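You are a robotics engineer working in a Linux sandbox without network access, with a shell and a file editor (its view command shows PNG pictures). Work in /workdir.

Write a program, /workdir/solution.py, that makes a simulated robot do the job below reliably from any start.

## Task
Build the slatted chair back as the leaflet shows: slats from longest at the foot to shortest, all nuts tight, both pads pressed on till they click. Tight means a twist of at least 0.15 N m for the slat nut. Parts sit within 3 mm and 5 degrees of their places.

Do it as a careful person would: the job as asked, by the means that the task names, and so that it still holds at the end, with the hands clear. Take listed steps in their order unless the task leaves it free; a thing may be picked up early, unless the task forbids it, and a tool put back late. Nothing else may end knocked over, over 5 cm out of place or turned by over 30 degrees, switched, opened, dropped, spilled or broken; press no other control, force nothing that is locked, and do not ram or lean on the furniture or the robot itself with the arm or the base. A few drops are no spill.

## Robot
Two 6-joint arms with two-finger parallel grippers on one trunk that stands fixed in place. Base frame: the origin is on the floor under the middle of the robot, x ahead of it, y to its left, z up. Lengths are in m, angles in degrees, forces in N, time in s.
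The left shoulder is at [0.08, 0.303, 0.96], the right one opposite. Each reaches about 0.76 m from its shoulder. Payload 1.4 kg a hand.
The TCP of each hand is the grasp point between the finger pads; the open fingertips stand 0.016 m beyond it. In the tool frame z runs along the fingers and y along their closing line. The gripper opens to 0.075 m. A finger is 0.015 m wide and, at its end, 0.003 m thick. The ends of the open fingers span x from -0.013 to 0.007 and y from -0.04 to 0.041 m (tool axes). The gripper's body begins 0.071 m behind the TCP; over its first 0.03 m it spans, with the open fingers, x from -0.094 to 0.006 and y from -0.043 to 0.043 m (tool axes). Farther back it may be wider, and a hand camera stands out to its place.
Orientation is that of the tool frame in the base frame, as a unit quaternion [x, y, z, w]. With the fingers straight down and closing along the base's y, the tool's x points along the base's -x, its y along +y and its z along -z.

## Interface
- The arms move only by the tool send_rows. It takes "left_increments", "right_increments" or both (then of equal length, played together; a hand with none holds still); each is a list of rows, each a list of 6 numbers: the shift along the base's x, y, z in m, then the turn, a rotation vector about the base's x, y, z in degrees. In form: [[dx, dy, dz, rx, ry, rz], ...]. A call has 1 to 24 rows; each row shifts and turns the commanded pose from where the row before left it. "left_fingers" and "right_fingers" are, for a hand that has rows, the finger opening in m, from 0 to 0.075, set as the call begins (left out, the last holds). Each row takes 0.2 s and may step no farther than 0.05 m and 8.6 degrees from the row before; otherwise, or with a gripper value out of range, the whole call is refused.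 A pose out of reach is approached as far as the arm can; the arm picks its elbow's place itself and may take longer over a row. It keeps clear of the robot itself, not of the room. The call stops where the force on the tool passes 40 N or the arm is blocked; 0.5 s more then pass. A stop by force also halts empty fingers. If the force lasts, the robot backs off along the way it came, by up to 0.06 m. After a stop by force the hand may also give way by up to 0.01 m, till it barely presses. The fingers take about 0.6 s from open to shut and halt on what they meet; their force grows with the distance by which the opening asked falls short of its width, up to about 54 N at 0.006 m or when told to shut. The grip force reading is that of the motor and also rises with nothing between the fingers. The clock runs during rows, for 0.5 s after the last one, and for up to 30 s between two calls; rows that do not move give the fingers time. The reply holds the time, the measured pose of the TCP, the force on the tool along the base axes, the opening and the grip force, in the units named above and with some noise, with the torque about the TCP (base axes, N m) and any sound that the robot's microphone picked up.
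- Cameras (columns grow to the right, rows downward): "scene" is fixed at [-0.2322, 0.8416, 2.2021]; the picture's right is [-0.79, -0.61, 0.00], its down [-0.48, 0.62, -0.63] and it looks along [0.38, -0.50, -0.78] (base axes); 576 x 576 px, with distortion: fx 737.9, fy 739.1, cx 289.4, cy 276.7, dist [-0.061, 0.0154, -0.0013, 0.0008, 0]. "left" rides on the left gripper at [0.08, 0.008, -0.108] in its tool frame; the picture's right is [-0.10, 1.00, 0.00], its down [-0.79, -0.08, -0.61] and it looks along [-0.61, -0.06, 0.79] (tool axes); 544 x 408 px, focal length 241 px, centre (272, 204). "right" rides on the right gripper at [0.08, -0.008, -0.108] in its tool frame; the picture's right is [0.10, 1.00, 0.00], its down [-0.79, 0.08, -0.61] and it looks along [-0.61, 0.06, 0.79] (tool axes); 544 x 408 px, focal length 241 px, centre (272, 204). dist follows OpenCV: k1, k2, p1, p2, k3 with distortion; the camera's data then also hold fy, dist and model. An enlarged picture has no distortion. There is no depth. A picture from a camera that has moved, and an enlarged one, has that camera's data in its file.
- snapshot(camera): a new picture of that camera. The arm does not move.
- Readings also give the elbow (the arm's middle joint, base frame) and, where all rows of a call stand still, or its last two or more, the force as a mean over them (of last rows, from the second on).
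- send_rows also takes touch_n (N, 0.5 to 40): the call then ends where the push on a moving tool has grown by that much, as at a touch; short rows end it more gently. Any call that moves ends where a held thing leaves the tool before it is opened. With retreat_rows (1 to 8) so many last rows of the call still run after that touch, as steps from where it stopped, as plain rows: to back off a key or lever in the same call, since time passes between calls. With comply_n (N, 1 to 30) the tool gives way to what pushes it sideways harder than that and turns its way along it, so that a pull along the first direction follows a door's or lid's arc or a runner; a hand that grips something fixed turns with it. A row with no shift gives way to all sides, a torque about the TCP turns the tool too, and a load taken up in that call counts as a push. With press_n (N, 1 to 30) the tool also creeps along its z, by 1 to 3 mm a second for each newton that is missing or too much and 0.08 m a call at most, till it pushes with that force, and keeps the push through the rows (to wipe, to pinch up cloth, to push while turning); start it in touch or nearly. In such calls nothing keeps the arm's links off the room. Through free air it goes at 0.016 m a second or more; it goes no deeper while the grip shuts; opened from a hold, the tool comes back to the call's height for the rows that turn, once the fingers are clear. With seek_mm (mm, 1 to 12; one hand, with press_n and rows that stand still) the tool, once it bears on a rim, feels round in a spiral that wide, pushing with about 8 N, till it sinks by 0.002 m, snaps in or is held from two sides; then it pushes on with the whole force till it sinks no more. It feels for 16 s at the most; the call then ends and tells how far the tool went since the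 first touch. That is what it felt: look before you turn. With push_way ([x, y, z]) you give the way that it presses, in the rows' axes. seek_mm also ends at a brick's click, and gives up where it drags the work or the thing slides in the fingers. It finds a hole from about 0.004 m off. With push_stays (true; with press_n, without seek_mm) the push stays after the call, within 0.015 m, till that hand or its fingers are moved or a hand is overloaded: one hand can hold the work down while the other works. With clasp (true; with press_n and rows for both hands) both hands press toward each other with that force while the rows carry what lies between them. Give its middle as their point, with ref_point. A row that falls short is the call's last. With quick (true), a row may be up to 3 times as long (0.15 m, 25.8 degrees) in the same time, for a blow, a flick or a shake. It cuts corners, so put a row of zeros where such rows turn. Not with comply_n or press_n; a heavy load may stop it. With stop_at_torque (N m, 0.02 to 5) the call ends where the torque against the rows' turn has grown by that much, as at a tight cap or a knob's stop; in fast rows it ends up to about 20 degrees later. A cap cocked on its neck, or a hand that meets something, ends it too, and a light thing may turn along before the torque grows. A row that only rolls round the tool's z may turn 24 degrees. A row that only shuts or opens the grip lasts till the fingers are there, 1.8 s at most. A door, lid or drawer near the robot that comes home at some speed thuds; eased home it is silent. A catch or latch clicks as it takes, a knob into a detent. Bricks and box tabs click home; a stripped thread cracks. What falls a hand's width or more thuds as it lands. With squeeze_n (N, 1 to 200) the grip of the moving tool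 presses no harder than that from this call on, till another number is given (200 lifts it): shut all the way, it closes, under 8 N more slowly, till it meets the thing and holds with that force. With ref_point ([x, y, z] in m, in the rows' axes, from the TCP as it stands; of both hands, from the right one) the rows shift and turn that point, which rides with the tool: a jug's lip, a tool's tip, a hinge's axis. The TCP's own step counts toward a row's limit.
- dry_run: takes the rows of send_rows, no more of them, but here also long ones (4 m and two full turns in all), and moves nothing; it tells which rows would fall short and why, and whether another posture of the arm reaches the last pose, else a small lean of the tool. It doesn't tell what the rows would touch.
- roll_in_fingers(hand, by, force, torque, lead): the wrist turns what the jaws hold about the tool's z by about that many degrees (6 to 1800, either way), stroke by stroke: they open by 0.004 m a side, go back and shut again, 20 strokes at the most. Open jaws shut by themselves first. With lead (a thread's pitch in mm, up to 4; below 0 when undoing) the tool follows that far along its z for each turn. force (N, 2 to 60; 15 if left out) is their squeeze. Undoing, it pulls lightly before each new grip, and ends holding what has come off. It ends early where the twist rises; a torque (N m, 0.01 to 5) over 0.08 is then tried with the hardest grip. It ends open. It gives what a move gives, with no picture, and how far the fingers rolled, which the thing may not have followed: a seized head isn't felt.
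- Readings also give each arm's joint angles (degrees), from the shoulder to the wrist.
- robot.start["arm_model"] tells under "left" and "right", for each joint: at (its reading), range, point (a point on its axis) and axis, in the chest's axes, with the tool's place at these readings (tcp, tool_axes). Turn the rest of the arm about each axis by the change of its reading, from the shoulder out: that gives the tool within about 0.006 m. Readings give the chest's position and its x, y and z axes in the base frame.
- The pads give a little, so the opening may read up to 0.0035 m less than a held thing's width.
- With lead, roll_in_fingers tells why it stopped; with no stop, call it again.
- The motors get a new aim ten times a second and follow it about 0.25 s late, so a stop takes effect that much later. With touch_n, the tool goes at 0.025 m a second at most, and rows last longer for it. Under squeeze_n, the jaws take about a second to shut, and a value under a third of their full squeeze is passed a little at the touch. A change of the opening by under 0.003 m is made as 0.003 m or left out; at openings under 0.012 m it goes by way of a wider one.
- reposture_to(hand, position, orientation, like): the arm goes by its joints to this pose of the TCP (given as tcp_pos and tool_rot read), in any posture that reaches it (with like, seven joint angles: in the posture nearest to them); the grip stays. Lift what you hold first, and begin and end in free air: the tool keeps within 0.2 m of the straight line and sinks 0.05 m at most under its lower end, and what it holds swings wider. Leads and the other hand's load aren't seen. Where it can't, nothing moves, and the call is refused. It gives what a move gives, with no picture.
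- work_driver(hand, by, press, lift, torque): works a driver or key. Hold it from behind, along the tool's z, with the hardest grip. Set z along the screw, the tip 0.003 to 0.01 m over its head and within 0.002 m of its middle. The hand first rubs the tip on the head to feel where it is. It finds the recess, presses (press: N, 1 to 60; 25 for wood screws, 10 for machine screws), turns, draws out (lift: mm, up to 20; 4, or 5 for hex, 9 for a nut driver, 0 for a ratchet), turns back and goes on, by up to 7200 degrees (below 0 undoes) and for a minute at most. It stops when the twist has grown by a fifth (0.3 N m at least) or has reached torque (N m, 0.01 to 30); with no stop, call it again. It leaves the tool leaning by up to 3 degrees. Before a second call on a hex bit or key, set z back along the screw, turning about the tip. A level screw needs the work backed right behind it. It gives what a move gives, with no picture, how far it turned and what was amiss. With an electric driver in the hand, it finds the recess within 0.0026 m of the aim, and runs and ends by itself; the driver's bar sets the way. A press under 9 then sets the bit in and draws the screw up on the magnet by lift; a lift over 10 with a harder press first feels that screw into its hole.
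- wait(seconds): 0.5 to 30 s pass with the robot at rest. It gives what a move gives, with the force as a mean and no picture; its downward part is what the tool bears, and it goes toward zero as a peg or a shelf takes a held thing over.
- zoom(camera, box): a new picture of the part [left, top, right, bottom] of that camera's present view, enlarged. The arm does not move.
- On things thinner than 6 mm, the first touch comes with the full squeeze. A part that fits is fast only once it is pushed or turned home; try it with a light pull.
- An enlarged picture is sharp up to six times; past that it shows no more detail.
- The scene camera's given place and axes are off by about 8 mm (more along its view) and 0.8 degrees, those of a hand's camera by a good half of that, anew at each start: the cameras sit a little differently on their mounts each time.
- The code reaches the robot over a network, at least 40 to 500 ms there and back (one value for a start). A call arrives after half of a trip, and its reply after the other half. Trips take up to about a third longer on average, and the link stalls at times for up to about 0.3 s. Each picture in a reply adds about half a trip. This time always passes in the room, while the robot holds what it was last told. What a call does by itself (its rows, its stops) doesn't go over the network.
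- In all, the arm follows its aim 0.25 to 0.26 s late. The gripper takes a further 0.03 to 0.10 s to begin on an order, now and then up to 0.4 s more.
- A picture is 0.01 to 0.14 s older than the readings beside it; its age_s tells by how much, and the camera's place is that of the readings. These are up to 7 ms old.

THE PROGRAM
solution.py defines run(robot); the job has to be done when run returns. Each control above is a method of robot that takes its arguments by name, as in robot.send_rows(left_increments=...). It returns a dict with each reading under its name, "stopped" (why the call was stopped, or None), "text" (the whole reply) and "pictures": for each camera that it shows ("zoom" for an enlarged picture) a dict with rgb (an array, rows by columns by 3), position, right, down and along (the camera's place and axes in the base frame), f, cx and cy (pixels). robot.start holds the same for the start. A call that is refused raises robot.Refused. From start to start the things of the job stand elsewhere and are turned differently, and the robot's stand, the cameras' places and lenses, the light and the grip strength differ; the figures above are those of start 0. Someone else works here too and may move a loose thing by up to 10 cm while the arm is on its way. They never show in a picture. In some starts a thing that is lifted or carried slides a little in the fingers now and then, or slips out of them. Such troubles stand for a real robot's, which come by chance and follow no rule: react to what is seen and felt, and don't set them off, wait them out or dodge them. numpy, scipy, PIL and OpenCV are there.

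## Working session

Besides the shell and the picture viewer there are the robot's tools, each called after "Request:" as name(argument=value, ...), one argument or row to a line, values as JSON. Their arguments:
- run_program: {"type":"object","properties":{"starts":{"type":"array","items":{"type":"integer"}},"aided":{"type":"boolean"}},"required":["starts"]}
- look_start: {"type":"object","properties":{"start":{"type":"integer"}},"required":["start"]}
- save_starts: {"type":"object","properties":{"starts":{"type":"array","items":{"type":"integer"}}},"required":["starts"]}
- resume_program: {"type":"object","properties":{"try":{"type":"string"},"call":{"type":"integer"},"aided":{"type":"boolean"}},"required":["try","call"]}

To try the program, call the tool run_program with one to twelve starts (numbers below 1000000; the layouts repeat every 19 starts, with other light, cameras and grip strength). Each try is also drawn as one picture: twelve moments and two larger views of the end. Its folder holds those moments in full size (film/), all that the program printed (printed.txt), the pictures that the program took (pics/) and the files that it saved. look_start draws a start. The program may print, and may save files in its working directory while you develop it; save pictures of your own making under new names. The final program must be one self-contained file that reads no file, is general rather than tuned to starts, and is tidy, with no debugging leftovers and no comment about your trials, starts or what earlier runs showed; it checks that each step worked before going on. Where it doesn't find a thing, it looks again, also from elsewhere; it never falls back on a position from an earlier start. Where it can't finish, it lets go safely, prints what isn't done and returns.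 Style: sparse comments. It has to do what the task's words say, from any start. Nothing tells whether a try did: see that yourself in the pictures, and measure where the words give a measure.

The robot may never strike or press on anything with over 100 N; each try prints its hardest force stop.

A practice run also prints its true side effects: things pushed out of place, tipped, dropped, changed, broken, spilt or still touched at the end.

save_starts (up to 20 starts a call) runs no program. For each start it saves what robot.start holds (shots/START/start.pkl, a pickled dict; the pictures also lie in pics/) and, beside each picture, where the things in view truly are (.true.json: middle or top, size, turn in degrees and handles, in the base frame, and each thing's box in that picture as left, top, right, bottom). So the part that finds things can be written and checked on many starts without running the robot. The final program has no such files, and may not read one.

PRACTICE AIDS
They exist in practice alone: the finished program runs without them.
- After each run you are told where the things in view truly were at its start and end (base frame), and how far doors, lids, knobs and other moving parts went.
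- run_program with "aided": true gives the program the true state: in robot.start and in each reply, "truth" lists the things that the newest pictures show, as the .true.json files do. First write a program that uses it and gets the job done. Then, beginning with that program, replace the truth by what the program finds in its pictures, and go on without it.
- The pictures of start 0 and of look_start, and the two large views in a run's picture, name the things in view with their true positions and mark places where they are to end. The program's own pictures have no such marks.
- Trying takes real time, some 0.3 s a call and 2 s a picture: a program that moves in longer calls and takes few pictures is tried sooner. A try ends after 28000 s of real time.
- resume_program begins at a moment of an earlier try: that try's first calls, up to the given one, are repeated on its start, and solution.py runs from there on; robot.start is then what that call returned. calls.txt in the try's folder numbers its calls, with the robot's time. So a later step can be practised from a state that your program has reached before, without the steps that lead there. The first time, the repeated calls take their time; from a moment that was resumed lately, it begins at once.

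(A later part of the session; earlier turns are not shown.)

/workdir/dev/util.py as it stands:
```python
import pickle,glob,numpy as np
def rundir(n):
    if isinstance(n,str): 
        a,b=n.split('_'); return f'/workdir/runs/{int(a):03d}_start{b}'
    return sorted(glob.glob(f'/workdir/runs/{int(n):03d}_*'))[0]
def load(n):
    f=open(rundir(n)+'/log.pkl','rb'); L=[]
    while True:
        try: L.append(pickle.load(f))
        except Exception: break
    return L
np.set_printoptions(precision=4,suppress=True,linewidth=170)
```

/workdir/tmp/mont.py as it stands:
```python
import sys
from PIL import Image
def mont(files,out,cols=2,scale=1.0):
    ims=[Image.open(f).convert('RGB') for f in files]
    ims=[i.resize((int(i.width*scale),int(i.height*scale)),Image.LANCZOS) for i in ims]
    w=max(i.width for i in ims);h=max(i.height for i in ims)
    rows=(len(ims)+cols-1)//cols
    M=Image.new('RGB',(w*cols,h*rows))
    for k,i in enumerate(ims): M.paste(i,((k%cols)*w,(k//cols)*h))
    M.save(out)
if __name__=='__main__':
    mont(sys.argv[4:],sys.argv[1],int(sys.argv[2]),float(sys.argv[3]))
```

```bash
cd /workdir; cat dev/vis.py; cat dev/lib0.py
```

```text
import cv2

MM = 1e-3
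UP = np.array([0., 0., 1.])

def unit(v):
    return v / (np.linalg.norm(v, axis=-1, keepdims=True) + 1e-12)

def move(T, P):
    return P @ T[:3, :3].T + T[:3, 3]

def nudge(T, x):
    """T shifted by x[:3] and turned about its own origin by x[3:], both in the parent's axes."""
    return pose(rot(x[3:6]) @ T[:3, :3], T[:3, 3] + x[:3])

def gap(A, B):
    """The nudge that takes B to A."""
    return np.r_[A[:3, 3] - B[:3, 3], rotvec(A[:3, :3] @ B[:3, :3].T)]

def ring(w, h, r, z, at=(0, 0), n=5):
    """Rounded rectangle, anticlockwise."""
    a = (np.arange(4)[:, None] + np.linspace(0, 1, n)).ravel() * np.pi / 2
    c = np.repeat([[1, 1], [-1, 1], [-1, -1], [1, -1]], n, 0) * [w / 2 - r, h / 2 - r]
    return np.c_[c + r * np.c_[np.cos(a), np.sin(a)] + at, np.full(4 * n, z)]

def circle(r, z, at=(0, 0), n=20):
    a = np.arange(n) * 2 * np.pi / n
    return np.c_[r * np.cos(a) + at[0], r * np.sin(a) + at[1], np.full(n, z)]

class Shape:
    """Edge points of a part (built in mm, kept in m) and the convex solids that hide them."""
    def __init__(s, step=2.0):
        s.step, s.rows, s.solids, s.holes = step, [], [], []

    def edge(s, a, b, n1, n2, kind, hole=-1, step=None):
        k = max(1, int(np.linalg.norm(b - a) / (step or s.step) + .3))
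        for t in (np.arange(k) + .5) / k:
            s.rows.append(np.r_[(a + t * (b - a)) * MM, unit(b - a), n1, n2, kind, hole])

    def loft(s, rings, kinds, sides=True, step=None, hides=True):
        """kinds, per ring: 0 unused, 1 only as an outline, 2 outline or crease, 3 inner corner on a flat."""
        R = np.array(rings, float)
        E = np.roll(R, -1, 1) - R
        N = unit(np.cross(E[:-1] + E[1:], R[1:] - R[:-1]))
        for i, kind in enumerate(kinds):
            for j in range(R.shape[1] if kind else 0):
                below = N[i - 1, j] if i else (UP if kind == 3 else -UP)
                s.edge(R[i, j], R[i, j] + E[i, j], N[i, j] if i < len(N) else UP, below, kind, step=step)
        for i in range(len(N) if sides else 0):
            for j in range(R.shape[1]):
                if np.linalg.norm(R[i + 1, j] - R[i, j]) > 3:
                    s.edge(R[i, j], R[i + 1, j], N[i, j], N[i, j - 1], 1)
        if hides:
            s.solid(R.reshape(-1, 3))

    def solid(s, points):
        s.solids.append((np.unique(ConvexHull(points * MM).equations.round(6), axis=0), points * MM))

    def hole(s, top, bottom=None):
        N = unit(np.cross(UP, np.roll(top, -1, 0) - top))
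        for j in range(len(top)):
            s.edge(top[j - 1], top[j], UP, N[j - 1], 2, -2)
            if bottom is not None:
                s.edge(bottom[j - 1], bottom[j], N[j - 1], -UP, 1, len(s.holes))
        s.holes.append((top * MM, N))

    def done(s):
        A = np.array(s.rows)
        s.P, s.D, s.N1, s.N2 = A[:, :3], A[:, 3:6], A[:, 6:9], A[:, 9:12]
        s.kind, s.through = A[:, 12], A[:, 13]
        return s

    def hides(s, eye, P, grow=-.3 * MM):
        """Which of the points P this part hides from eye (both in its own frame)."""
        hidden = np.zeros(len(P), bool)
        for eq, _ in s.solids:
            depth = -(P @ eq[:, :3].T + eq[:, 3] - grow)
            rate = (eye - P) @ eq[:, :3].T
            t = depth / np.where(np.abs(rate) < 1e-9, 1e-9, rate)
            enter = np.where(rate < -1e-9, t, 0).max(1).clip(0)
            hidden |= enter < np.where(rate >= -1e-9, t, 1).min(1).clip(None, 1)
        return hidden

    def visible(s, eye):
        v = unit(eye - s.P)
        a, b = (v * s.N1).sum(1), (v * s.N2).sum(1)
        ok = np.where(s.kind == 3, (a > .05) & (b > .05), (a * b < 0) | ((s.kind == 2) & (a > 0) & (b > 0)))
        plain = np.where(ok & (s.through == -1))[0]
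        ok[plain] = ~s.hides(eye, s.P[plain])
        for k, (top, N) in enumerate(s.holes):
            i = np.where(ok & (s.through == k))[0]
            at = s.P[i] + v[i] * ((top[0, 2] - s.P[i, 2]) / v[i, 2])[:, None]
            ok[i] = ((at[:, None] - top) * N).sum(2).min(1) > .5 * MM
        return ok

class View:
    """A picture with its lens."""
    def __init__(s, pic):
        s.rgb, s.f, s.c = np.asarray(pic['rgb']), pic['f'], np.array([pic['cx'], pic['cy']]) - .5
        s.read = pose(Rot.from_matrix(np.c_[pic['right'], pic['down'], pic['along']]).as_matrix(), pic['position'])
        s.size = np.array(s.rgb.shape[1::-1])
        s.smooth = cv2.GaussianBlur(np.sqrt(s.rgb.astype(np.float32) + 4), (0, 0), .8)
        s.mask = np.zeros(s.rgb.shape[:2], np.uint8)

    def project(s, P):
        return s.f * P[..., :2] / np.maximum(P[..., 2:], 1e-3) + s.c

    def free(s, uv, margin=3):
        inside = ((uv >= margin) & (uv < s.size - 1 - margin)).all(-1)
        ij = np.clip(uv, 0, s.size - 1).round().astype(int)
        return inside & (s.mask[ij[..., 1], ij[..., 0]] == 0)

    def sample(s, uv):
        uv = uv.astype(np.float32)
        return cv2.remap(s.smooth, uv[..., 0], uv[..., 1], cv2.INTER_LINEAR, borderMode=cv2.BORDER_REPLICATE)

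    def contrast(s, uv, normal, reach):
        """Edge strength along each normal, at whole pixels from -reach to reach."""
        line = uv[:, None] + np.arange(-reach - 1, reach + 2)[:, None] * normal[:, None]
        side = normal[:, None, ::-1] * [1, -1]
        I = sum(s.sample(line + t * side) for t in (-1.5, 0, 1.5)) / 3
        d = I[:, 2:] - I[:, :-2]
        grey = d.mean(2)
        g = np.sqrt(grey ** 2 + 3 * ((d - grey[..., None]) ** 2).sum(2))
        return g * s.free(line[:, 1:-1], 1)

    def edge_score(s, uv, normal, pitch):
        step = max(1.2, pitch) * normal
        d = s.sample(uv + step) - s.sample(uv - step)
        grey = d.mean(2)
        g = grey ** 2 + 3 * ((d - grey[..., None]) ** 2).sum(2)
        return np.where(s.free(uv, 1), g / (g + .6 ** 2), .15)

def edge_points(view, shape, T, others=()):
    """The visible edge points of a part at pose T in the camera: indices, pixels, normals in the picture."""
    i = np.where(shape.visible(inv(T)[:3, 3]))[0]
    P = move(T, shape.P[i])
    uv = view.project(P)
    ok = view.free(uv) & (P[:, 2] > .02)
    for other, To in others:
        ok[ok] = ~other.hides(inv(To)[:3, 3], move(inv(To), P[ok]), .8 * MM)
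    d = view.project(P + shape.D[i] @ T[:3, :3].T * MM) - uv
    ok &= np.linalg.norm(d, axis=1) > .2 * MM * view.f / np.maximum(P[:, 2], .02)
    return i[ok], uv[ok], unit(d[ok])[:, ::-1] * [1, -1]

def peaks(g, keep=4):
    """The strongest local maxima of each profile: offsets from its middle and strengths."""
    mid = g[:, 1:-1]
    top = np.where((mid >= g[:, :-2]) & (mid > g[:, 2:]) & (g[:, :-2] > 0) & (g[:, 2:] > 0), mid, 0)
    k = np.argsort(-top, 1)[:, :keep]
    a, b, c = (np.take_along_axis(g, k + j, 1) for j in range(3))
    return k + 1 + .5 * (a - c) / np.minimum(a - 2 * b + c, -1e-6) * (b >= np.maximum(a, c)) - g.shape[1] // 2, np.take_along_axis(top, k, 1)

def fit(views, shape, T, prior, others=(), reach=(4, 2, 1), detail=False):
    """Refine a part's pose T in the camera from its edges. prior is the covariance of the guess; reach is in mm.
    Returns the pose, its information without the prior, the share of edge points found and their number."""
    T0, W0 = T, np.linalg.inv(prior)
    for mm in reach:
        found = []
        for view in views:
            i, uv, normal = edge_points(view, shape, T, others)
            if len(i) < 3:
                continue
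            scale = view.f * MM / move(T, shape.P[i])[:, 2]
            offset, g = peaks(view.contrast(uv, normal, int(min(60, 3 + 1.3 * mm * scale.max()))))
            g = g ** 2 / (g ** 2 + .25 ** 2) * np.sqrt(g / (g.max(1, keepdims=True) + 1e-6))
            found.append((view, i, normal, (uv * normal).sum(1)[:, None] + offset, g, scale))
        if not found:
            return T, np.zeros((6, 6)), 0, 0
        for width in mm * np.array([.6, .5, .4, .35, .3, .25]):
            H, b, hits, rows = np.zeros((6, 6)), np.zeros(6), [], []
            for view, i, normal, target, g, scale in found:
                P = move(T, shape.P[i])
                r = target - (view.project(P) * normal).sum(1)[:, None]
                sigma = np.hypot(width * scale, .6)[:, None]
                w = g * np.exp(-.5 * (r / sigma) ** 2)
                w /= w.sum(1, keepdims=True) + .15
                G = np.c_[normal, -(normal * P[:, :2]).sum(1) / P[:, 2]] * (view.f / P[:, 2:])
                J = np.c_[G, np.cross(P - T[:3, 3], G)]
                trust = .25 / (np.hypot(.15 * scale, .4) ** 2 + (.3 * width * scale) ** 2)
                H += (J.T * (trust * w.sum(1))) @ J
                b += J.T @ (trust * (w * r).sum(1))
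                hits.append(w.sum(1))
                rows.append((i, G, J, trust * w.sum(1), (w * r).sum(1) / (w.sum(1) + 1e-9)))
            T = nudge(T, np.linalg.solve(H + W0, b - W0 @ gap(T, T0)))
    hits = np.concatenate(hits)
    if detail:
        return T, H, hits.mean(), len(hits), rows
    return T, H, hits.mean(), len(hits)

def search(view, shape, poses, others=(), reach=10):
    """Slide each guess across the picture by up to reach mm; returns (score, pose) pairs, best first."""
    out = []
    for T in poses:
        i, uv, normal = edge_points(view, shape, T, others)
        if len(i) < 12:
            continue
        depth = np.median(move(T, shape.P[i])[:, 2])
        pick = np.linspace(0, len(i) - 1, min(len(i), 220)).astype(int)
        uv, normal = uv[pick], normal[pick]
        pitch = max(1., .5 * MM * view.f / depth)
        span = int(reach * MM * view.f / depth / pitch) + 1
        shifts = np.mgrid[-span:span + 1, -span:span + 1].reshape(2, -1).T * pitch
        hit = view.edge_score(uv + shifts[:, None], normal, pitch).mean(1)
        k = np.argmax(hit)
        out.append((hit[k], nudge(T, np.r_[shifts[k] * depth / view.f, 0, 0, 0, 0])))
    return sorted(out, key=lambda e: -e[0])
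import sys; sys.path.insert(0,'/workdir/dev')
from util import *
from scipy.spatial import ConvexHull
exec(open('/workdir/dev/kin.py').read()); exec(open('/workdir/dev/vis.py').read())
def draw(view,items,others=(),scale=1):
    im=cv2.resize(view.rgb,None,fx=scale,fy=scale,interpolation=cv2.INTER_CUBIC)
    for sh,T in items:
        i,uv,n=edge_points(view,sh,T,others)
        for p in ((uv+.5)*scale-.5).round().astype(int): im[p[1],p[0]]=(255,0,0); im[p[1],min(p[0]+1,im.shape[1]-1)]=(255,0,0)
    return im
def save(ims,cols=2,name='/workdir/tmp/a.png'):
    h=max(i.shape[0] for i in ims);w=max(i.shape[1] for i in ims)
    M=np.zeros((h*((len(ims)+cols-1)//cols),w*cols,3),np.uint8)
    for k,i in enumerate(ims): M[k//cols*h:k//cols*h+i.shape[0],k%cols*w:k%cols*w+i.shape[1]]=i
    cv2.imwrite(name,M[...,::-1])
def groups(L):
    """pictures grouped by arm pose"""
    G=[];cur=None;rr=L[0][2]
    for n,k,r in L:
        if n in('snapshot','zoom'):
            h=k['camera']
            if cur is None or cur['h']!=h: cur=dict(h=h,read=rr,views=[],truth=r.get('truth')); G.append(cur)
            cur['views'].append(View(r['pictures'][h if n=='snapshot' else 'zoom']))
        elif 'time' in r: rr=r;cur=None
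    return G
def darkmask(v):
    g=cv2.GaussianBlur(v.rgb.astype(np.float32),(0,0),1)
    m=((g.max(2)<105)&(g.max(2)-g.min(2)<14)).astype(np.uint8)
    n,lab=cv2.connectedComponents(cv2.morphologyEx(m,cv2.MORPH_OPEN,np.ones((3,3))))
    keep=np.isin(lab,[l for l in np.unique(lab[-1]) if l>0])
    v.mask=cv2.dilate(keep.astype(np.uint8),np.ones((9,9)))
def shapefit(build,p0,names,obs,iters=4,reach=(2,1),fixed=()):
    """obs: dicts with views,T,prior,others. joint fit of poses and shape parameters"""
    p=dict(p0)
    for it in range(iters):
        sh=build(p); dP=[]
        for nme in names:
            for e in (1e-4,-1e-4):
                s2=build({**p,nme:p[nme]+e})
                if len(s2.P)==len(sh.P): break
            dP.append((s2.P-sh.P)/e)
        dP=np.array(dP); n=len(names); A=np.eye(n)*.05; b=np.zeros(n); sc=[]
        for o in obs:
            r=fit(o['views'],sh,o['T'],o['prior'],o.get('others',()),reach,True)
            if len(r)<5: continue
            T,H,s,cnt,rows=r; o['T'],o['H'],o['score'],o['cnt']=T,H,s,cnt
            if s<o.get('min',.35): continue
            sc.append(s); HH=np.zeros((6+n,6+n)); bb=np.zeros(6+n)
            for i,G,J,w,res in rows:
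                K=np.c_[J,np.einsum('nk,pnk->np',G@T[:3,:3],dP[:,i])]; HH+=(K.T*w)@K; bb+=K.T@(w*res)
            X=np.linalg.solve(HH[:6,:6]+np.linalg.inv(o['prior']),np.c_[HH[:6,6:],bb[:6]])
            A+=HH[6:,6:]-HH[6:,:6]@X[:,:-1]; b+=bb[6:]-HH[6:,:6]@X[:,-1]
        d=np.linalg.solve(A,b)*1.5
        for nme,x in zip(names,d): p[nme]+=x
        print(len(sc),round(np.mean(sc),3),{k:round(float(p[k]),2) for k in names})
    print('sd',dict(zip(names,np.sqrt(np.diag(np.linalg.inv(A))).round(2).tolist())))
    return p
```

```bash
cd /workdir; cat dev/fitspine.py dev/fitparts.py dev/fitparts2.py dev/fitfinger.py
```

```text
from lib0 import *
def spine(p):
    s=Shape(2)
    s.loft([ring(181.5-p['b0'],p['bw'],p['br'],z,((181.5+p['b0'])/2,0),7) for z in (0,p['bz'])],[0,2],False,4)
    s.loft([ring(p['f1']+181.5,p['fw'],p['fr'],z,((p['f1']-181.5)/2,0)) for z in (0,p['fz'])],[0,2],False,4)
    for y in (-1,0,1): s.hole(circle(p['hr'],p['fz'],(p['hx'],y*p['hy']),10))
    for k in range(4):
        at=(p['x0']+k*p['dx'],0)
        s.loft([ring(p['pw'],p['ph'],2,p['bz'],at,3),ring(p['pw'],p['ph'],2,p['pz']-p['c'],at,3),ring(p['pw']-2*p['c'],p['ph']-2*p['c'],1,p['pz'],at,3)],[3,2,2])
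        s.loft([circle(p['sr'],p['pz'],at,12),circle(p['sr'],p['sz']-1,at,12),circle(p['sr']-.9,p['sz'],at,12)],[0,1,2])
    return s.done()
if __name__=='__main__':
    p=dict(b0=-132,bw=56,br=19,bz=14,f1=-125,fw=100,fr=10,fz=12,hr=4,hx=-158,hy=33,x0=-93,dx=82,pw=20,ph=14,pz=34,c=1,sr=3,sz=49)
    sh=spine(p); obs=[]
    for name,c in (('4_0',(.431,-.107)),('4_12',(.395,-.072))):
        G=groups(load(name)); Ts=pickle.load(open(f'/workdir/tmp/cam_{name}.pkl','rb'))
        W=pose(rot([0,0,-np.pi/2]),[*c,.74]); est=[]
        for g,T in zip(G,Ts):
            if T is None: continue
            for v in g['views']: darkmask(v)
            g['Tc']=T
            t,H,s,n=fit(g['views'][:1],sh,inv(T)@W,np.diag([.01]*3+[.01]*3)**2,reach=(12,8,5,3,2,1)); est.append((s*n,gap(T@t,W)))
        est.sort(key=lambda e:-e[0]); d=np.median([e[1] for e in est[:25]],0); print(d); W=nudge(W,d)
        for k,g in enumerate(G):
            if 'Tc' in g: obs.append(dict(views=g['views'],T=inv(g['Tc'])@W,prior=np.diag([.003]*3+[.01]*3)**2,name=name,k=k))
    p=shapefit(spine,p,[k for k in p],obs,8,(3,2,1))
    pickle.dump([(o['name'],o['k'],o['T'],o.get('H'),o.get('score'),o.get('cnt')) for o in obs],open('/workdir/tmp/spinefits.pkl','wb'))
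    sh=spine(p); save([draw(obs[i]['views'][-1],[(sh,obs[i]['T'])],scale=1.5) for i in (5,1,9,45)])
from cal12 import *
def buffer(p):
    s=Shape(1.5)
    s.loft([ring(p['w'],p['h'],p['r'],z) for z in (0,p['z'])],[1,2])
    s.hole(ring(p['hw'],p['hh'],1,p['z'],n=2),ring(p['bw'],p['bh'],1,p['bz'],n=2))
    return s.done()
def star(r,amp,z):
    a=np.arange(48)*np.pi/24; R=r+amp*np.cos(8*a)
    return np.c_[R*np.cos(a),R*np.sin(a),np.full(48,z)]
def nut(p):
    s=Shape(1.5)
    s.loft([star(p['r'],p['a'],p['z0']),star(p['r'],p['a'],p['z']-p['c']),star(p['r']-p['c'],p['a'],p['z'])],[1,2,2],False,hides=False)
    s.solid(np.vstack([circle(p['r']-p['a'],z) for z in (p['z0'],p['z']-p['c'])]))
    s.hole(circle(p['hr'],p['z'],n=14))
    return s.done()
def pad(p):
    s=Shape(2.5)
    rings=[ring(p['w'],p['h'],p['r'],0),ring(p['w'],p['h'],p['r'],p['z1'])]
    for a in np.radians([0,25,50,70,90]):
        i=p['c']*(1-np.cos(a))
        rings.append(ring(p['W']-2*i,p['H']-2*i,p['R']-i*p['k'],p['z2']+(p['z']-p['z2'])*np.sin(a)))
    rings[1]=ring(p['W'],p['H'],p['R'],p['z1'])
    s.loft(rings,[1,2,1,1,1,1,1])
    return s.done()
L=load(5); G=groups(L); X=pickle.load(open('/workdir/tmp/cal.pkl','rb')); tr=L[0][2]['truth']
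for g in G:
    ch=Chain(L[0][2],g['h']); g['C']=cam(ch,g['h'],getq(ch,g),X['4_12',g['h']])
def world(n,k=0):
    t=[t for t in tr if t['name']==n][k]; return pose(rot([0,0,np.radians(t['yaw'])]),[*t['centre'][:2],t['foot_top_z'][0]])
if __name__=='__main__':
    ims=[]
    for build,p,names,W,gs in ((buffer,dict(w=36,h=32,r=5,z=12,hw=22,hh=16,bw=21,bh=15,bz=0),'w h r z hw hh bw bh',world('rubber buffer'),G[6:16]),
        (nut,dict(r=12.1,a=.9,z0=2,z=14,c=1,hr=4),'r a z0 c hr',world('slat nut',1),G[16:26]),
        (pad,dict(w=51,h=73,r=16,z1=10,W=52,H=74,R=16,z2=20,z=29,c=9,k=.8),'w h r z1 W H R z2 c',world('lumbar pad'),G[26:36])):
        obs=[dict(views=g['views'],T=inv(g['C'])@W,prior=np.diag([.002]*3+[.006]*3)**2) for g in gs]
        sh=build(p)
        for o in obs: o['T']=fit(o['views'],sh,o['T'],o['prior'],reach=(5,3,2))[0]
        p=shapefit(build,p,names.split(),obs,6,(2,1))
        for o,g in zip(obs,gs): e=gap(g['C']@o['T'],W); print('  ',(e[:3]*1e3).round(1),np.degrees(e[3:]).round(1),round(o['score'],2))
        ims+=[draw(o['views'][0],[(build(p),o['T'])]) for o in obs[1:8:3]]
    save(ims,3)
from fitparts import *
def star(r,amp,z,b=0):
    a=np.arange(48)*np.pi/24; R=r-amp*np.cos(8*a)+b*np.cos(16*a)
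    return np.c_[R*np.cos(a),R*np.sin(a),np.full(48,z)]
def nut(p):
    s=Shape(1.5)
    s.loft([star(p['r'],p['a'],p['z0'],p['b']),star(p['r'],p['a'],p['z']-p['c'],p['b']),star(p['r']-p['c'],p['a'],p['z'],p['b'])],[1,2,2],False,hides=False)
    s.solid(np.vstack([circle(p['r']-p['a'],z) for z in (p['z0'],p['z']-p['c'])]))
    s.hole(circle(p['hr'],p['z'],n=14)); s.hole(circle(p['hr2'],p['z']-.6,n=14))
    return s.done()
def slat(p):
    s=Shape(4); L=p['L']; r=p['r']
    half=[(x,p['w']/2) for x in np.linspace(0,L/2-r,9)[:-1]]+[(L/2-r+r*np.sin(a),p['w']/2-r+r*np.cos(a)) for a in np.linspace(0,np.pi/2,5)]
    q=np.array(half); q=np.vstack([q,q[:0:-1]*[1,-1]]); q=np.vstack([q,-q])[::-1]
    z=lambda x:p['k']*(max(abs(x)-p['k4'],0)/100)**2
    nz=lambda x:unit(np.array([-2*p['k']*np.sign(x)*max(abs(x)-p['k4'],0)/1e4,0,1]))
    for a,b in zip(q,np.roll(q,-1,0)):
        out=unit(np.r_[b[1]-a[1],a[0]-b[0],0]); m=(a+b)/2
        s.edge(np.r_[a,z(a[0])+p['t']],np.r_[b,z(b[0])+p['t']],nz(m[0]),out,2,-2)
        s.edge(np.r_[a,z(a[0])],np.r_[b,z(b[0])],out,-nz(m[0]),1,-2)
    s.step=1.5
    s.hole(ring(p['hw'],p['hh'],1,p['t'],n=2),ring(p['hw'],p['hh'],1,0,n=2))
    if L>300:
      for sg in(-1,1):
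        at=(sg*p['px'],0)
        s.loft([ring(p['pw'],p['ph'],2,zz,at,2) for zz in(5,p['pz'])],[0,2],False)
        s.loft([ring(p['kw'],p['kh'],1.5,p['pz'],at,2),ring(p['kw'],p['kh'],1.5,p['kz']-p['c'],at,2),ring(p['kw']-2*p['c'],p['kh']-2*p['c'],1,p['kz'],at,2)],[3,2,2])
    return s.done()
if __name__=='__main__':
    ims=[]
    def go(build,p,names,W,gs,show,pr=.002):
        for g in gs:
            if g['h']=='left':
                for v in g['views']: darkmask(v)
        obs=[dict(views=g['views'],T=inv(g['C'])@W,prior=np.diag([pr]*3+[.006]*3)**2) for g in gs]
        sh=build(p)
        for o in obs: o['T']=fit(o['views'],sh,search(o['views'][-1],sh,[o['T']])[0][1],o['prior'],reach=(3,2))[0]
        import io,contextlib
        with contextlib.redirect_stdout(io.StringIO()) as f: p=shapefit(build,p,names.split(),obs,14,(3,1.5))
        print('\n'.join(f.getvalue().split('\n')[-3:-1]))
        e=np.array([gap(g['C']@o['T'],W) for o,g in zip(obs,gs)]); print('  ',(e.mean(0)[:3]*1e3).round(1),(e.std(0)[:3]*1e3).round(1))
        ims.extend(draw(obs[i]['views'][-1],[(build(p),obs[i]['T'])]) for i in show); return p
    0 and go(nut,dict(r=12.8,a=.6,b=0,z0=4.5,z=14,c=.8,hr=4.2,hr2=3.5),'a b z0 c hr hr2',world('slat nut',1),G[16:26],[4,7])
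    Rz=pose(rot([0,0,np.pi/2]))
    p=dict(L=320,w=40,r=14,k=15,k4=31,t=6.6,hw=15,hh=21,px=75,pw=39.5,ph=32,pz=19,kw=24,kh=10,kz=29,c=1.5)
    p=go(slat,p,'w r k k4 t hw hh px pw ph pz kw kh kz c',world('extra long slat')@Rz,G[42:60],[5,11,14])
    for n,Ln,gs in(('short',212,G[60:67]),('medium',248,G[67:74]),('long',284,G[74:81])):
        go(slat,{**p,'L':Ln},'r k k4',world(n+' slat')@Rz,gs,[2])
    save(ims,3)
from fitparts import *
from scipy.optimize import least_squares
# silhouette of two convex pieces per finger
def pieces(p,w,s):
    def sec(z,x0,x1,yi,yo): return [[x,s*(w/2+y),z] for x in(x0,x1) for y in(yi,yo)]
    A=sec(16,p[0],p[1],0,p[2]); B=sec(p[3],p[4],p[5],0,p[6]); C=sec(-45,p[7],p[8],p[9],p[10])
    return [np.array(A+B)*MM,np.array(B+C)*MM]
def dist(v,T,p,w,uv):
    d=[]
    for s in(-1,1):
        for P in pieces(p,w,s):
            eq=ConvexHull(v.project(move(T,P))).equations; d.append((uv@eq[:,:2].T+eq[:,2]).max(1))
    return np.min(d,0)
def outline(v):
    g=cv2.GaussianBlur(v.rgb.astype(np.float32),(0,0),.7).mean(2); m=(g<85).astype(np.uint8)
    n,lab=cv2.connectedComponents(m); m=np.isin(lab,[l for l in np.unique(lab[-1]) if l>0]).astype(np.uint8)
    out=[]
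    gx,gy=cv2.Sobel(g,-1,1,0),cv2.Sobel(g,-1,0,1)
    for c in cv2.findContours(m,cv2.RETR_EXTERNAL,cv2.CHAIN_APPROX_NONE)[0]:
        c=c[:,0]; c=c[(c.min(1)>5)&(c[:,0]<538)&(c[:,1]<290)]
        if not len(c): continue
        n=unit(np.c_[gx[c[:,1],c[:,0]],gy[c[:,1],c[:,0]]]); o,st=peaks(v.contrast(c.astype(float),n,3),1)
        out.append((c+o*n)[st[:,0]>1.2])
    return np.vstack(out)[::3]
D=[(g['h'],g['views'][1],g['read'][g['h']+'_gripper_width']*1e3,outline(g['views'][1])) for g in G[:6]+G[36:42]]
print([d[2] for d in D])
def Tc(h,x): return inv(mount(h)@pose(rot(np.radians(x[3:])),x[:3]*MM))
p0=np.array([-3,3,1.5,-8,-13,5,5,-50,6,3,25.])
def res(x): return np.r_[np.concatenate([dist(v,Tc(h,x[11:17] if h=='left' else x[17:23]),x[:11],w*(1+x[23]/100)+x[24],uv) for h,v,w,uv in D]),(x[:11]-p0)*.1,(x[0]+x[1])*10,x[23]*300,x[24]*30,x[11:]*.1,(x[14:17]+x[20:23])*300,(x[11:14]+x[17:20])*3]
s=least_squares(res,np.r_[p0,0,2,0,0,0,0,0,-2,0,0,0,0,0,0],loss='soft_l1',f_scale=1); print(s.x.round(2),np.median(abs(s.fun)),np.percentile(abs(s.fun),95))
ims=[]
for h,v,w,uv in D[::2]:
    im=v.rgb.copy()
    for sg in(-1,1):
        for P in pieces(s.x,w*(1+s.x[23]/100)+s.x[24],sg): cv2.polylines(im,[cv2.convexHull(v.project(move(Tc(h,s.x[11:17] if h=='left' else s.x[17:23]),P)).round().astype(np.int32))],True,(255,0,0))
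    ims.append(im)
save(ims,3)
x=s.x; ims=[]
for h,v,w,uv in D:
    r=dist(v,Tc(h,x[11:17] if h=='left' else x[17:23]),x[:11],w*(1+x[23]/100)+x[24],uv); im=v.rgb[:300].copy()
    for p,e in zip(uv,r): cv2.circle(im,tuple(p.round().astype(int).tolist()),2,(255,0,0) if e>1.5 else (0,0,255) if e<-1.5 else (0,255,0),-1)
    ims.append(im); print(h,w,np.percentile(r,[10,50,90]).round(1))
save(ims,3)
```

```bash
cd /workdir; cat dev/cal12.py; cat dev/e3.py; cat dev/e2.py
```

```text
from lib0 import *
from scipy.optimize import least_squares
def mount(h):
    s=1 if h=='left' else -1
    R=Rot.from_matrix([[-.0975*s,-.787,-.6092],[.9952,-.077*s,-.0598*s],[0,-.6121,.7908]]).as_matrix()
    return pose(R,[.08,.008*s,-.108])
def cam(ch,h,q,x): return pose(rot(x[15:18]),x[12:15])@ch.fk(q+x[:6])@mount(h)@pose(rot(x[9:12]),x[6:9])
def getq(ch,g): return ch.ik(g['views'][0].read@inv(mount(g['h'])),np.radians(g['read'][g['h']+'_joint angles'])[ch.used])[0]
if __name__=='__main__':
  F=pickle.load(open('/workdir/tmp/spinefits.pkl','rb')); out={}
  for name,c in (('4_0',(.431,-.107)),('4_12',(.395,-.072))):
    L=load(name); G=groups(L); W=pose(rot([0,0,-np.pi/2]),[*c,.74])
    for h in('left','right'):
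        ch=Chain(L[0][2],h)
        D=[(getq(ch,G[f[1]]),f[2],np.linalg.cholesky(np.linalg.inv(np.linalg.inv(f[3])+np.diag([.0005]*3+[.002]*3)**2)).T) for f in F if f[0]==name and G[f[1]]['h']==h and f[4] and f[4]>.55 and f[5]>200]
        s=least_squares(lambda x:np.r_[np.ravel([Lc@gap(T,inv(cam(ch,h,q,x))@W) for q,T,Lc in D]),x*40],np.zeros(18),loss='soft_l1')
        out[name,h]=s.x; print(name,h,np.degrees(s.x[:6]).round(2),(s.x[6:9]*1e3).round(1),np.degrees(s.x[9:12]).round(2),(s.x[12:15]*1e3).round(1),np.degrees(s.x[15:]).round(2))
  pickle.dump(out,open('/workdir/tmp/cal.pkl','wb'))
def run(robot):
    robot=Rec(robot); last=[robot.start]
    rng=np.random.default_rng(2)
    def read(h): return pose(Rot.from_quat(last[0][h+'_tool_rot']).as_matrix(),last[0][h+'_tcp_pos'])
    cmd={h:read(h) for h in('left','right')}
    def go(h,T,still=5,**k):
        d=T[:3,3]-cmd[h][:3,3]; w=np.degrees(rotvec(T[:3,:3]@cmd[h][:3,:3].T))
        n=min(24-still,int(max(np.linalg.norm(d)/0.04,np.linalg.norm(w)/8))+1)
        last[0]=robot.send_rows(**{h+'_increments':[(np.r_[d,w]/n).tolist()]*n+[[0]*6]*still},**k); cmd[h]=T
    def zoomat(h,P,w):
        T=read(h); s=1 if h=='left' else -1
        C=T@pose(Rot.from_matrix([[-.0975*s,-.787,-.6092],[.9952,-.077*s,-.0598*s],[0,-.6121,.7908]]).as_matrix(),[.08,.008*s,-.108])
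        c=(np.array(P)-C[:3,3])@C[:3,:3]; u,v=241*c[:2]/c[2]+[272,204]
        u=np.clip(u,w/2,544-w/2); v=np.clip(v,w*3/8,408-w*3/8)
        robot.zoom(camera=h,box=[int(u-w/2),int(v-w*3/8),int(u+w/2),int(v+w*3/8)])
    tr=robot.start['truth']; sp=[t for t in tr if t['name']=='backrest spine'][0]['centre']
    def first(n,k=0): return np.array([t for t in tr if t['name']==n][k]['centre'])
    for h,sg in(('right',-1),('left',1)):
        ch=Chain(robot.start,h); q=ch.at
        go(h,pose(down(),[sp[0]-.16,sp[1]+sg*.1,.93]))
        go(h,pose(down(),[sp[0]-.14,sp[1]+sg*.1,.82]))
        for w in (.075,.055,.04,.026,.012,0):
            go(h,cmd[h],**{h+'_fingers':w}); robot.snapshot(camera=h); robot.zoom(camera=h,box=[188,150,356,276])
        for j in range(6):
            q0,_=ch.ik(cmd[h],q)
            for a in list(np.arange(.4,2.1,.4))+list(np.arange(1.6,-2.1,-.4))+[-1.6,-1.2,-.8,-.4,0]:
                go(h,ch.fk(q0+np.radians(a)*np.eye(6)[j]),2)
        go(h,pose(down(),[sp[0]-.1,sp[1]+sg*.1,.90]))
        targets=[(first('rubber buffer',0),.06,10,130),(first('slat nut',1),.05,10,110),(first('lumbar pad',0),.07,10,200)] if h=='right' else [(first('extra long slat'),.1,10,400),(first('extra long slat')-[.07,0,0],.06,8,170),(first('short slat'),.1,7,400),(first('medium slat'),.1,7,400),(first('long slat'),.1,7,400)]
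        for P,hz,n,w in targets:
            k=0
            for _ in range(3000):
                R=down(rng.uniform(-110,110),rng.uniform(-15,25))
                p=P+[0,0,hz*rng.uniform(.8,1.2)]+np.r_[R[:2,0]*rng.uniform(-.05,0),0]
                T=pose(R,p); q2,ok=ch.ik(T,q)
                if not ok or q2[2]<np.radians(12) or abs(q2[5])>1.9 or np.linalg.norm(rotvec(R@cmd[h][:3,:3].T))>2.0: continue
                q=q2;k+=1
                go(h,T)
                if h=='left': robot.snapshot(camera=h)
                zoomat(h,P,w)
                if k==n: break
        go(h,pose(down(),[.3,sg*.4,.96]))
def run(robot):
    robot=Rec(robot); last=[robot.start]
    rng=np.random.default_rng(1)
    sp=[t for t in robot.start['truth'] if t['name']=='backrest spine'][0]['centre']
    def read(h): return pose(Rot.from_quat(last[0][h+'_tool_rot']).as_matrix(),last[0][h+'_tcp_pos'])
    cmd={h:read(h) for h in('left','right')}
    def go(h,T,**k):
        d=T[:3,3]-cmd[h][:3,3]; w=np.degrees(rotvec(T[:3,:3]@cmd[h][:3,:3].T))
        n=min(20,int(max(np.linalg.norm(d)/0.04,np.linalg.norm(w)/8))+1)
        last[0]=robot.send_rows(**{h+'_increments':[(np.r_[d,w]/n).tolist()]*n+[[0]*6]*4},**k); cmd[h]=T
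    go('left',pose(down(),[.3,.4,.96]))
    for h,sg in(('right',-1),('left',1)):
        ch=Chain(robot.start,h); q=ch.at; k=0
        go(h,pose(down(),[sp[0]-.05,sp[1]+sg*.1,.93]))
        while k<40:
            p=np.array([sp[0]+rng.uniform(-.1,.06),sp[1]+rng.uniform(-.2,.22)+(.08 if h=='left' else -.04),rng.uniform(.85,.92)])
            R=down(rng.uniform(-100,100),rng.uniform(-5,30))@rot([np.radians(rng.uniform(-8,8)),0,0])
            T=pose(R,p); q2,ok=ch.ik(T,q)
            if not ok or q2[2]<np.radians(15) or abs(q2[5])>1.9 or np.linalg.norm(rotvec(R@cmd[h][:3,:3].T))>2.2: continue
            c=p+R@[.08,0,-.108]; a=R@[-.55,0,.83]; g=c+a*(.75-c[2])/a[2]
            if abs(g[0]-sp[0])>.09 or abs(g[1]-sp[1])>.2: continue
            q=q2;k+=1
            go(h,T,**{h+'_fingers':0.0 if k%4 else .075}); robot.snapshot(camera=h)
            if k%2==0: robot.zoom(camera=h,box=[136,40,408,244])
        go(h,pose(down(),[.3,sg*.4,.96]))
```

View /workdir/start0/pics/000_scene.png

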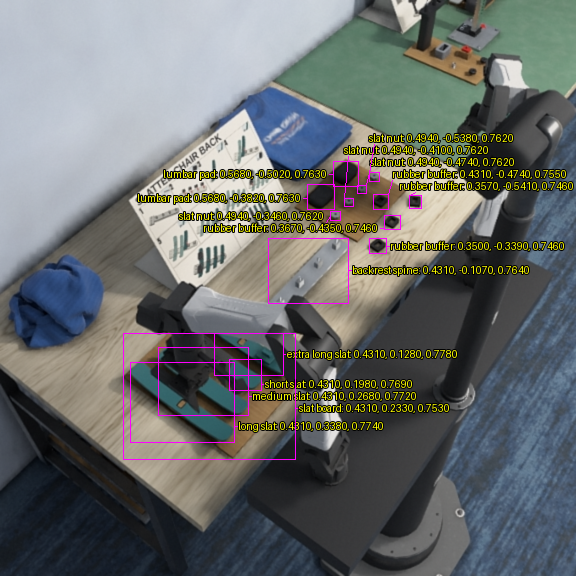

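```bash
cd /workdir; ls shots/0 shots/0/pics; python3 -c "
import json
d=json.load(open('shots/0/pics/000_scene.true.json'))
print(type(d))
for t in (d if isinstance(d,list) else d['things']): print(t)
" | cut -c1-400; python3 -c "
import pickle
s=pickle.load(open('shots/0/start.pkl','rb'))
print(s.keys()); print(s['arm_model']['left']); print(s['text'][:1500])"
```

```text
shots/0:
pics
start.pkl

shots/0/pics:
000_left.json
000_left.png
000_left.true.json
000_right.json
000_right.png
000_right.true.json
000_scene.json
000_scene.png
000_scene.true.json
<class 'dict'>
{'name': 'backrest spine', 'centre': [0.431, -0.107, 0.764], 'size': [0.363, 0.1, 0.049], 'yaw': -90.0, 'tilt': 0, 'foot_top_z': [0.74, 0.789], 'box': [268, 238, 348, 303]}
{'name': 'rubber buffer', 'centre': [0.367, -0.435, 0.746], 'size': [0.036, 0.032, 0.012], 'yaw': -90.0, 'tilt': 0, 'foot_top_z': [0.74, 0.752], 'box': [384, 215, 400, 229]}
{'name': 'extra long slat', 'centre': [0.431, 0.128, 0.778], 'size': [0.04, 0.32, 0.033], 'yaw': -90.0, 'tilt': 0, 'foot_top_z': [0.761, 0.794], 'box': [214, 333, 283, 375]}
{'name': 'rubber buffer', 'centre': [0.357, -0.541, 0.746], 'size': [0.036, 0.032, 0.012], 'yaw': -58.0, 'tilt': 0, 'foot_top_z': [0.74, 0.752], 'box': [409, 195, 421, 208]}
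{'name': 'long slat', 'centre': [0.431, 0.338, 0.774], 'size': [0.04, 0.284, 0.027], 'yaw': -90.0, 'tilt': 0, 'foot_top_z': [0.761, 0.788], 'box': [130, 362, 234, 442]}
{'name': 'rubber buffer', 'centre': [0.431, -0.474, 0.755], 'size': [0.036, 0.032, 0.012], 'yaw': -90.0, 'tilt': 0, 'foot_top_z': [0.749, 0.761], 'box': [373, 194, 388, 209]}
{'name': 'medium slat', 'centre': [0.431, 0.268, 0.772], 'size': [0.04, 0.248, 0.021], 'yaw': -90.0, 'tilt': 0, 'foot_top_z': [0.761, 0.782], 'box': [158, 347, 248, 415]}
{'name': 'rubber buffer', 'centre': [0.35, -0.339, 0.746], 'size': [0.036, 0.032, 0.012], 'yaw': 82.0, 'tilt': 0, 'foot_top_z': [0.74, 0.752], 'box': [369, 238, 386, 253]}
{'name': 'short slat', 'centre': [0.431, 0.198, 0.769], 'size': [0.04, 0.212, 0.017], 'yaw': -90.0, 'tilt': 0, 'foot_top_z': [0.761, 0.778], 'box': [229, 359, 261, 390]}
{'name': 'slat nut', 'centre': [0.494, -0.346, 0.762], 'size': [0.026, 0.026, 0.014], 'yaw': -90.0, 'tilt': 0, 'foot_top_z': [0.755, 0.769], 'box': [330, 211, 340, 220]}
{'name': 'slat nut', 'centre': [0.494, -0.41, 0.762], 'size': [0.026, 0.026, 0.014], 'yaw': -90.0, 'tilt': 0, 'foot_top_z': [0.755, 0.769], 'box': [344, 198, 353, 206]}
{'name': 'slat nut', 'centre': [0.494, -0.474, 0.762], 'size': [0.026, 0.026, 0.014], 'yaw': -90.0, 'tilt': 0, 'foot_top_z': [0.755, 0.769], 'box': [357, 185, 366, 193]}
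{'name': 'slat nut', 'centre': [0.494, -0.538, 0.762], 'size': [0.026, 0.026, 0.014], 'yaw': -90.0, 'tilt': 0, 'foot_top_z': [0.755, 0.769], 'box': [369, 172, 379, 181]}
{'name': 'lumbar pad', 'centre': [0.568, -0.382, 0.763], 'size': [0.052, 0.074, 0.029], 'yaw': 0.0, 'tilt': 0, 'foot_top_z': [0.749, 0.778], 'box': [307, 184, 334, 209]}
{'name': 'lumbar pad', 'centre': [0.568, -0.502, 0.763], 'size': [0.052, 0.074, 0.029], 'yaw': 0.0, 'tilt': 0, 'foot_top_z': [0.749, 0.778], 'box': [333, 161, 358, 186]}
{'name': 'slat board', 'centre': [0.431, 0.233, 0.753], 'size': [0.256, 0.33, 0.027], 'yaw': -90.0, 'tilt': 0, 'foot_top_z': [0.74, 0.767], 'box': [123, 333, 295, 459]}
dict_keys(['stopped', 'text', 'time', 'left_tcp_pos', 'left_tool_rot', 'left_ft_force', 'left_torque', 'left_gripper_width', 'left_gripper_force', 'left_joint angles', 'left_elbow', 'right_tcp_pos', 'right_tool_rot', 'right_ft_force', 'right_torque', 'right_gripper_width', 'right_gripper_force', 'right_joint angles', 'right_elbow', 'chest position', 'chest axes', 'pictures', 'arm_model'])
{'at': [-9.71, 7.78, 0.0, 102.06, 70.97, 90.43, -9.2], 'range': [[-148.0, 173.0], [-88.0, 118.0], [0.0, 0.0], [2.0, 175.0], [-88.0, 88.0], [2.0, 178.0], [-118.0, 118.0]], 'point': [[0.06, 0.3, -0.0409], [0.0797, 0.3033, 0.0], [0.0797, 0.3033, 0.0], [0.1149, 0.3094, 0.2616], [0.3622, 0.3517, 0.2349], [0.4001, 0.3582, 0.1603], [0.3606, 0.3517, 0.1256]], 'axis': [[0.0, 0.0, -1.0], [-0.1687, 0.9857, 0.0], [0.0, 0.0, 0.0], [-0.1687, 0.9857, 0.0], [-0.1687, 0.9857, 0.0], [0.9856, 0.1687, -0.0142], [0.0152, -0.005, 0.9999]], 'slides': [False, False, False, False, False, False, False], 'tcp': [0.3146, 0.352, -0.0047], 'tool_axes': [[-0.9998, -0.0089, 0.0152], [-0.0089, 0.9999, 0.0051], [-0.0152, 0.005, -0.9999]]}
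time: 0.0
left_tcp_pos: [0.3146, 0.3519, 0.9553]
left_tool_rot: [-0.004, 1.0, 0.003, -0.008]
left_ft_force: [0.5, -0.8, -0.2]
left_torque: [-0.01, -0.01, 0.0]
left_gripper_width: 0.075
left_gripper_force: 0.1
left_joint angles: [-9.7, 7.8, 0.0, 102.1, 71.0, 90.4, -9.2]
left_elbow: [0.115, 0.309, 1.2221]
right_tcp_pos: [0.1916, -0.6247, 0.9596]
right_tool_rot: [0.006, 1.0, -0.007, 0.0]
right_ft_force: [0.0, 0.4, -0.2]
right_torque: [-0.03, 0.0, -0.04]
right_gripper_width: 0.075
right_gripper_force: 0.0
right_joint angles: [-61.4, 21.0, 0.0, 84.3, 74.0, 90.4, -60.8]
right_elbow: [0.1148, -0.4, 1.207]
chest position: [0.0001, 0.0002, 0.9599]
chest axes: [[1.0, 0.0, 0.0], [0.0, 1.0, 0.0], [0.0, 0.0, 1.0]]
```

```bash
cd /workdir; python3 tmp/mont.py tmp/a.png 4 0.7 shots/{1,2,4,6,7,10}/pics/000_{left,right}.png; ls runs/003_start0 runs/003_start0/pics | head -60
```

```text
runs/003_start0:
calls.txt
film
film.png
log.pkl
pics
printed.txt
solution.py

runs/003_start0/pics:
000_left.json
000_left.png
000_right.json
000_right.png
000_scene.json
000_scene.png
063_left.json
063_left.png
064_zoom.json
064_zoom.png
066_zoom.json
066_zoom.png
068_left.json
068_left.png
069_zoom.json
069_zoom.png
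071_zoom.json
071_zoom.png
073_left.json
073_left.png
074_zoom.json
074_zoom.png
075_zoom.json
075_zoom.png
078_left.json
078_left.png
080_right.json
080_right.png
081_zoom.json
081_zoom.png
082_zoom.json
082_zoom.png
085_right.json
085_right.png
086_zoom.json
086_zoom.png
087_zoom.json
087_zoom.png
090_right.json
090_right.png
091_zoom.json
091_zoom.png
092_zoom.json
092_zoom.png
094_right.json
094_right.png
096_zoom.json
096_zoom.png
097_zoom.json
097_zoom.png
```

View /workdir/tmp/a.png

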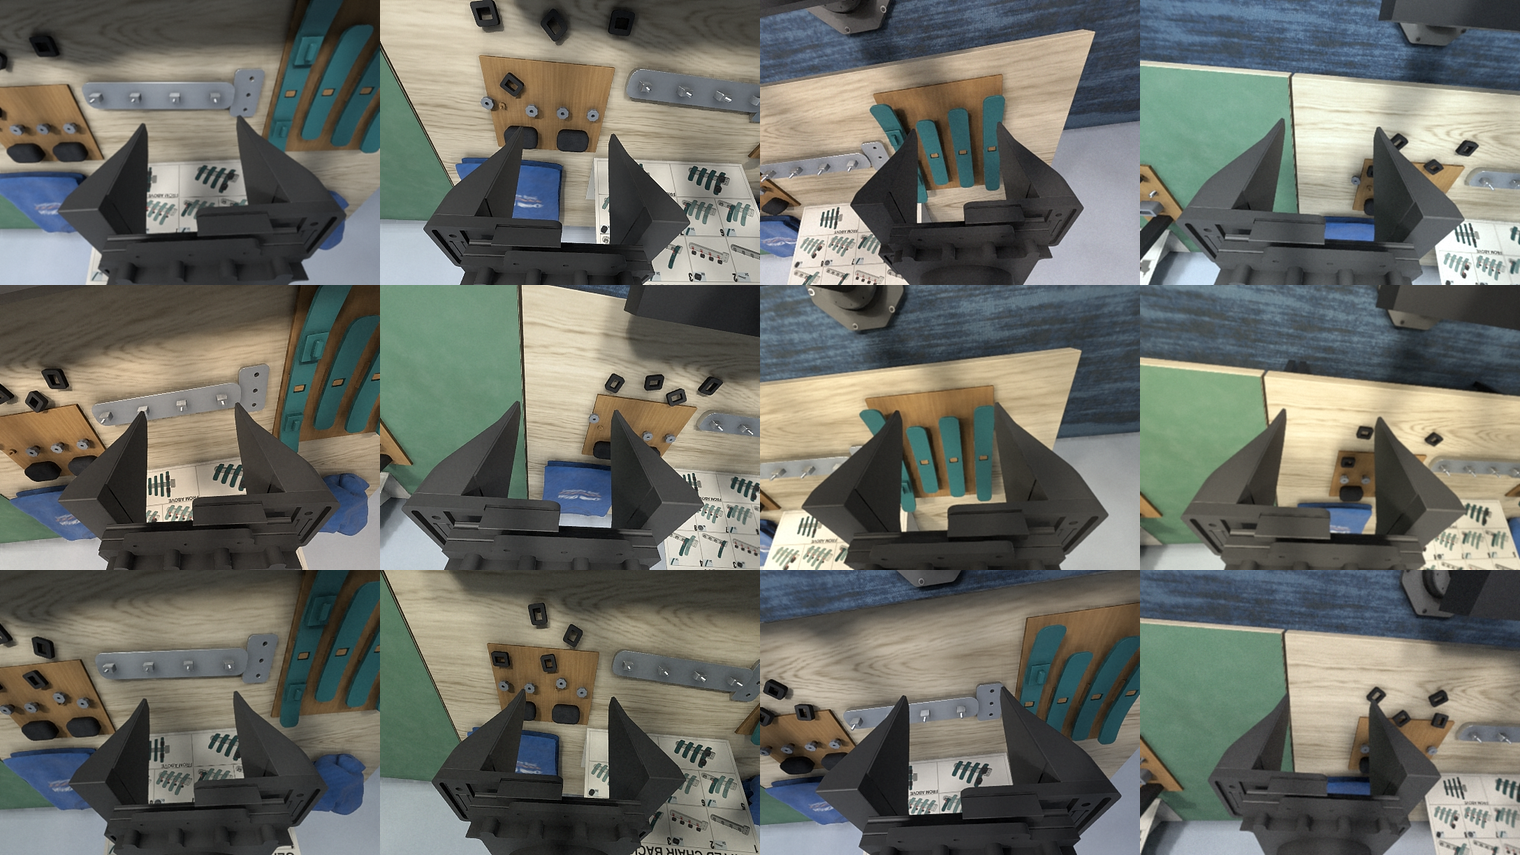

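```bash
cd /workdir; ls runs/003_start0/pics/*.png | wc -l; python3 tmp/mont.py tmp/a.png 5 0.6 $(ls runs/003_start0/pics/*.png | tail -n +4 | head -25); ls tmp
```

```text
31
a.png
b.png
c.png
cal.pkl
cam_4_0.pkl
cam_4_12.pkl
f.py
mont.py
r.py
sfm_4_0.pkl
sfm_4_12.pkl
spinefits.pkl
```

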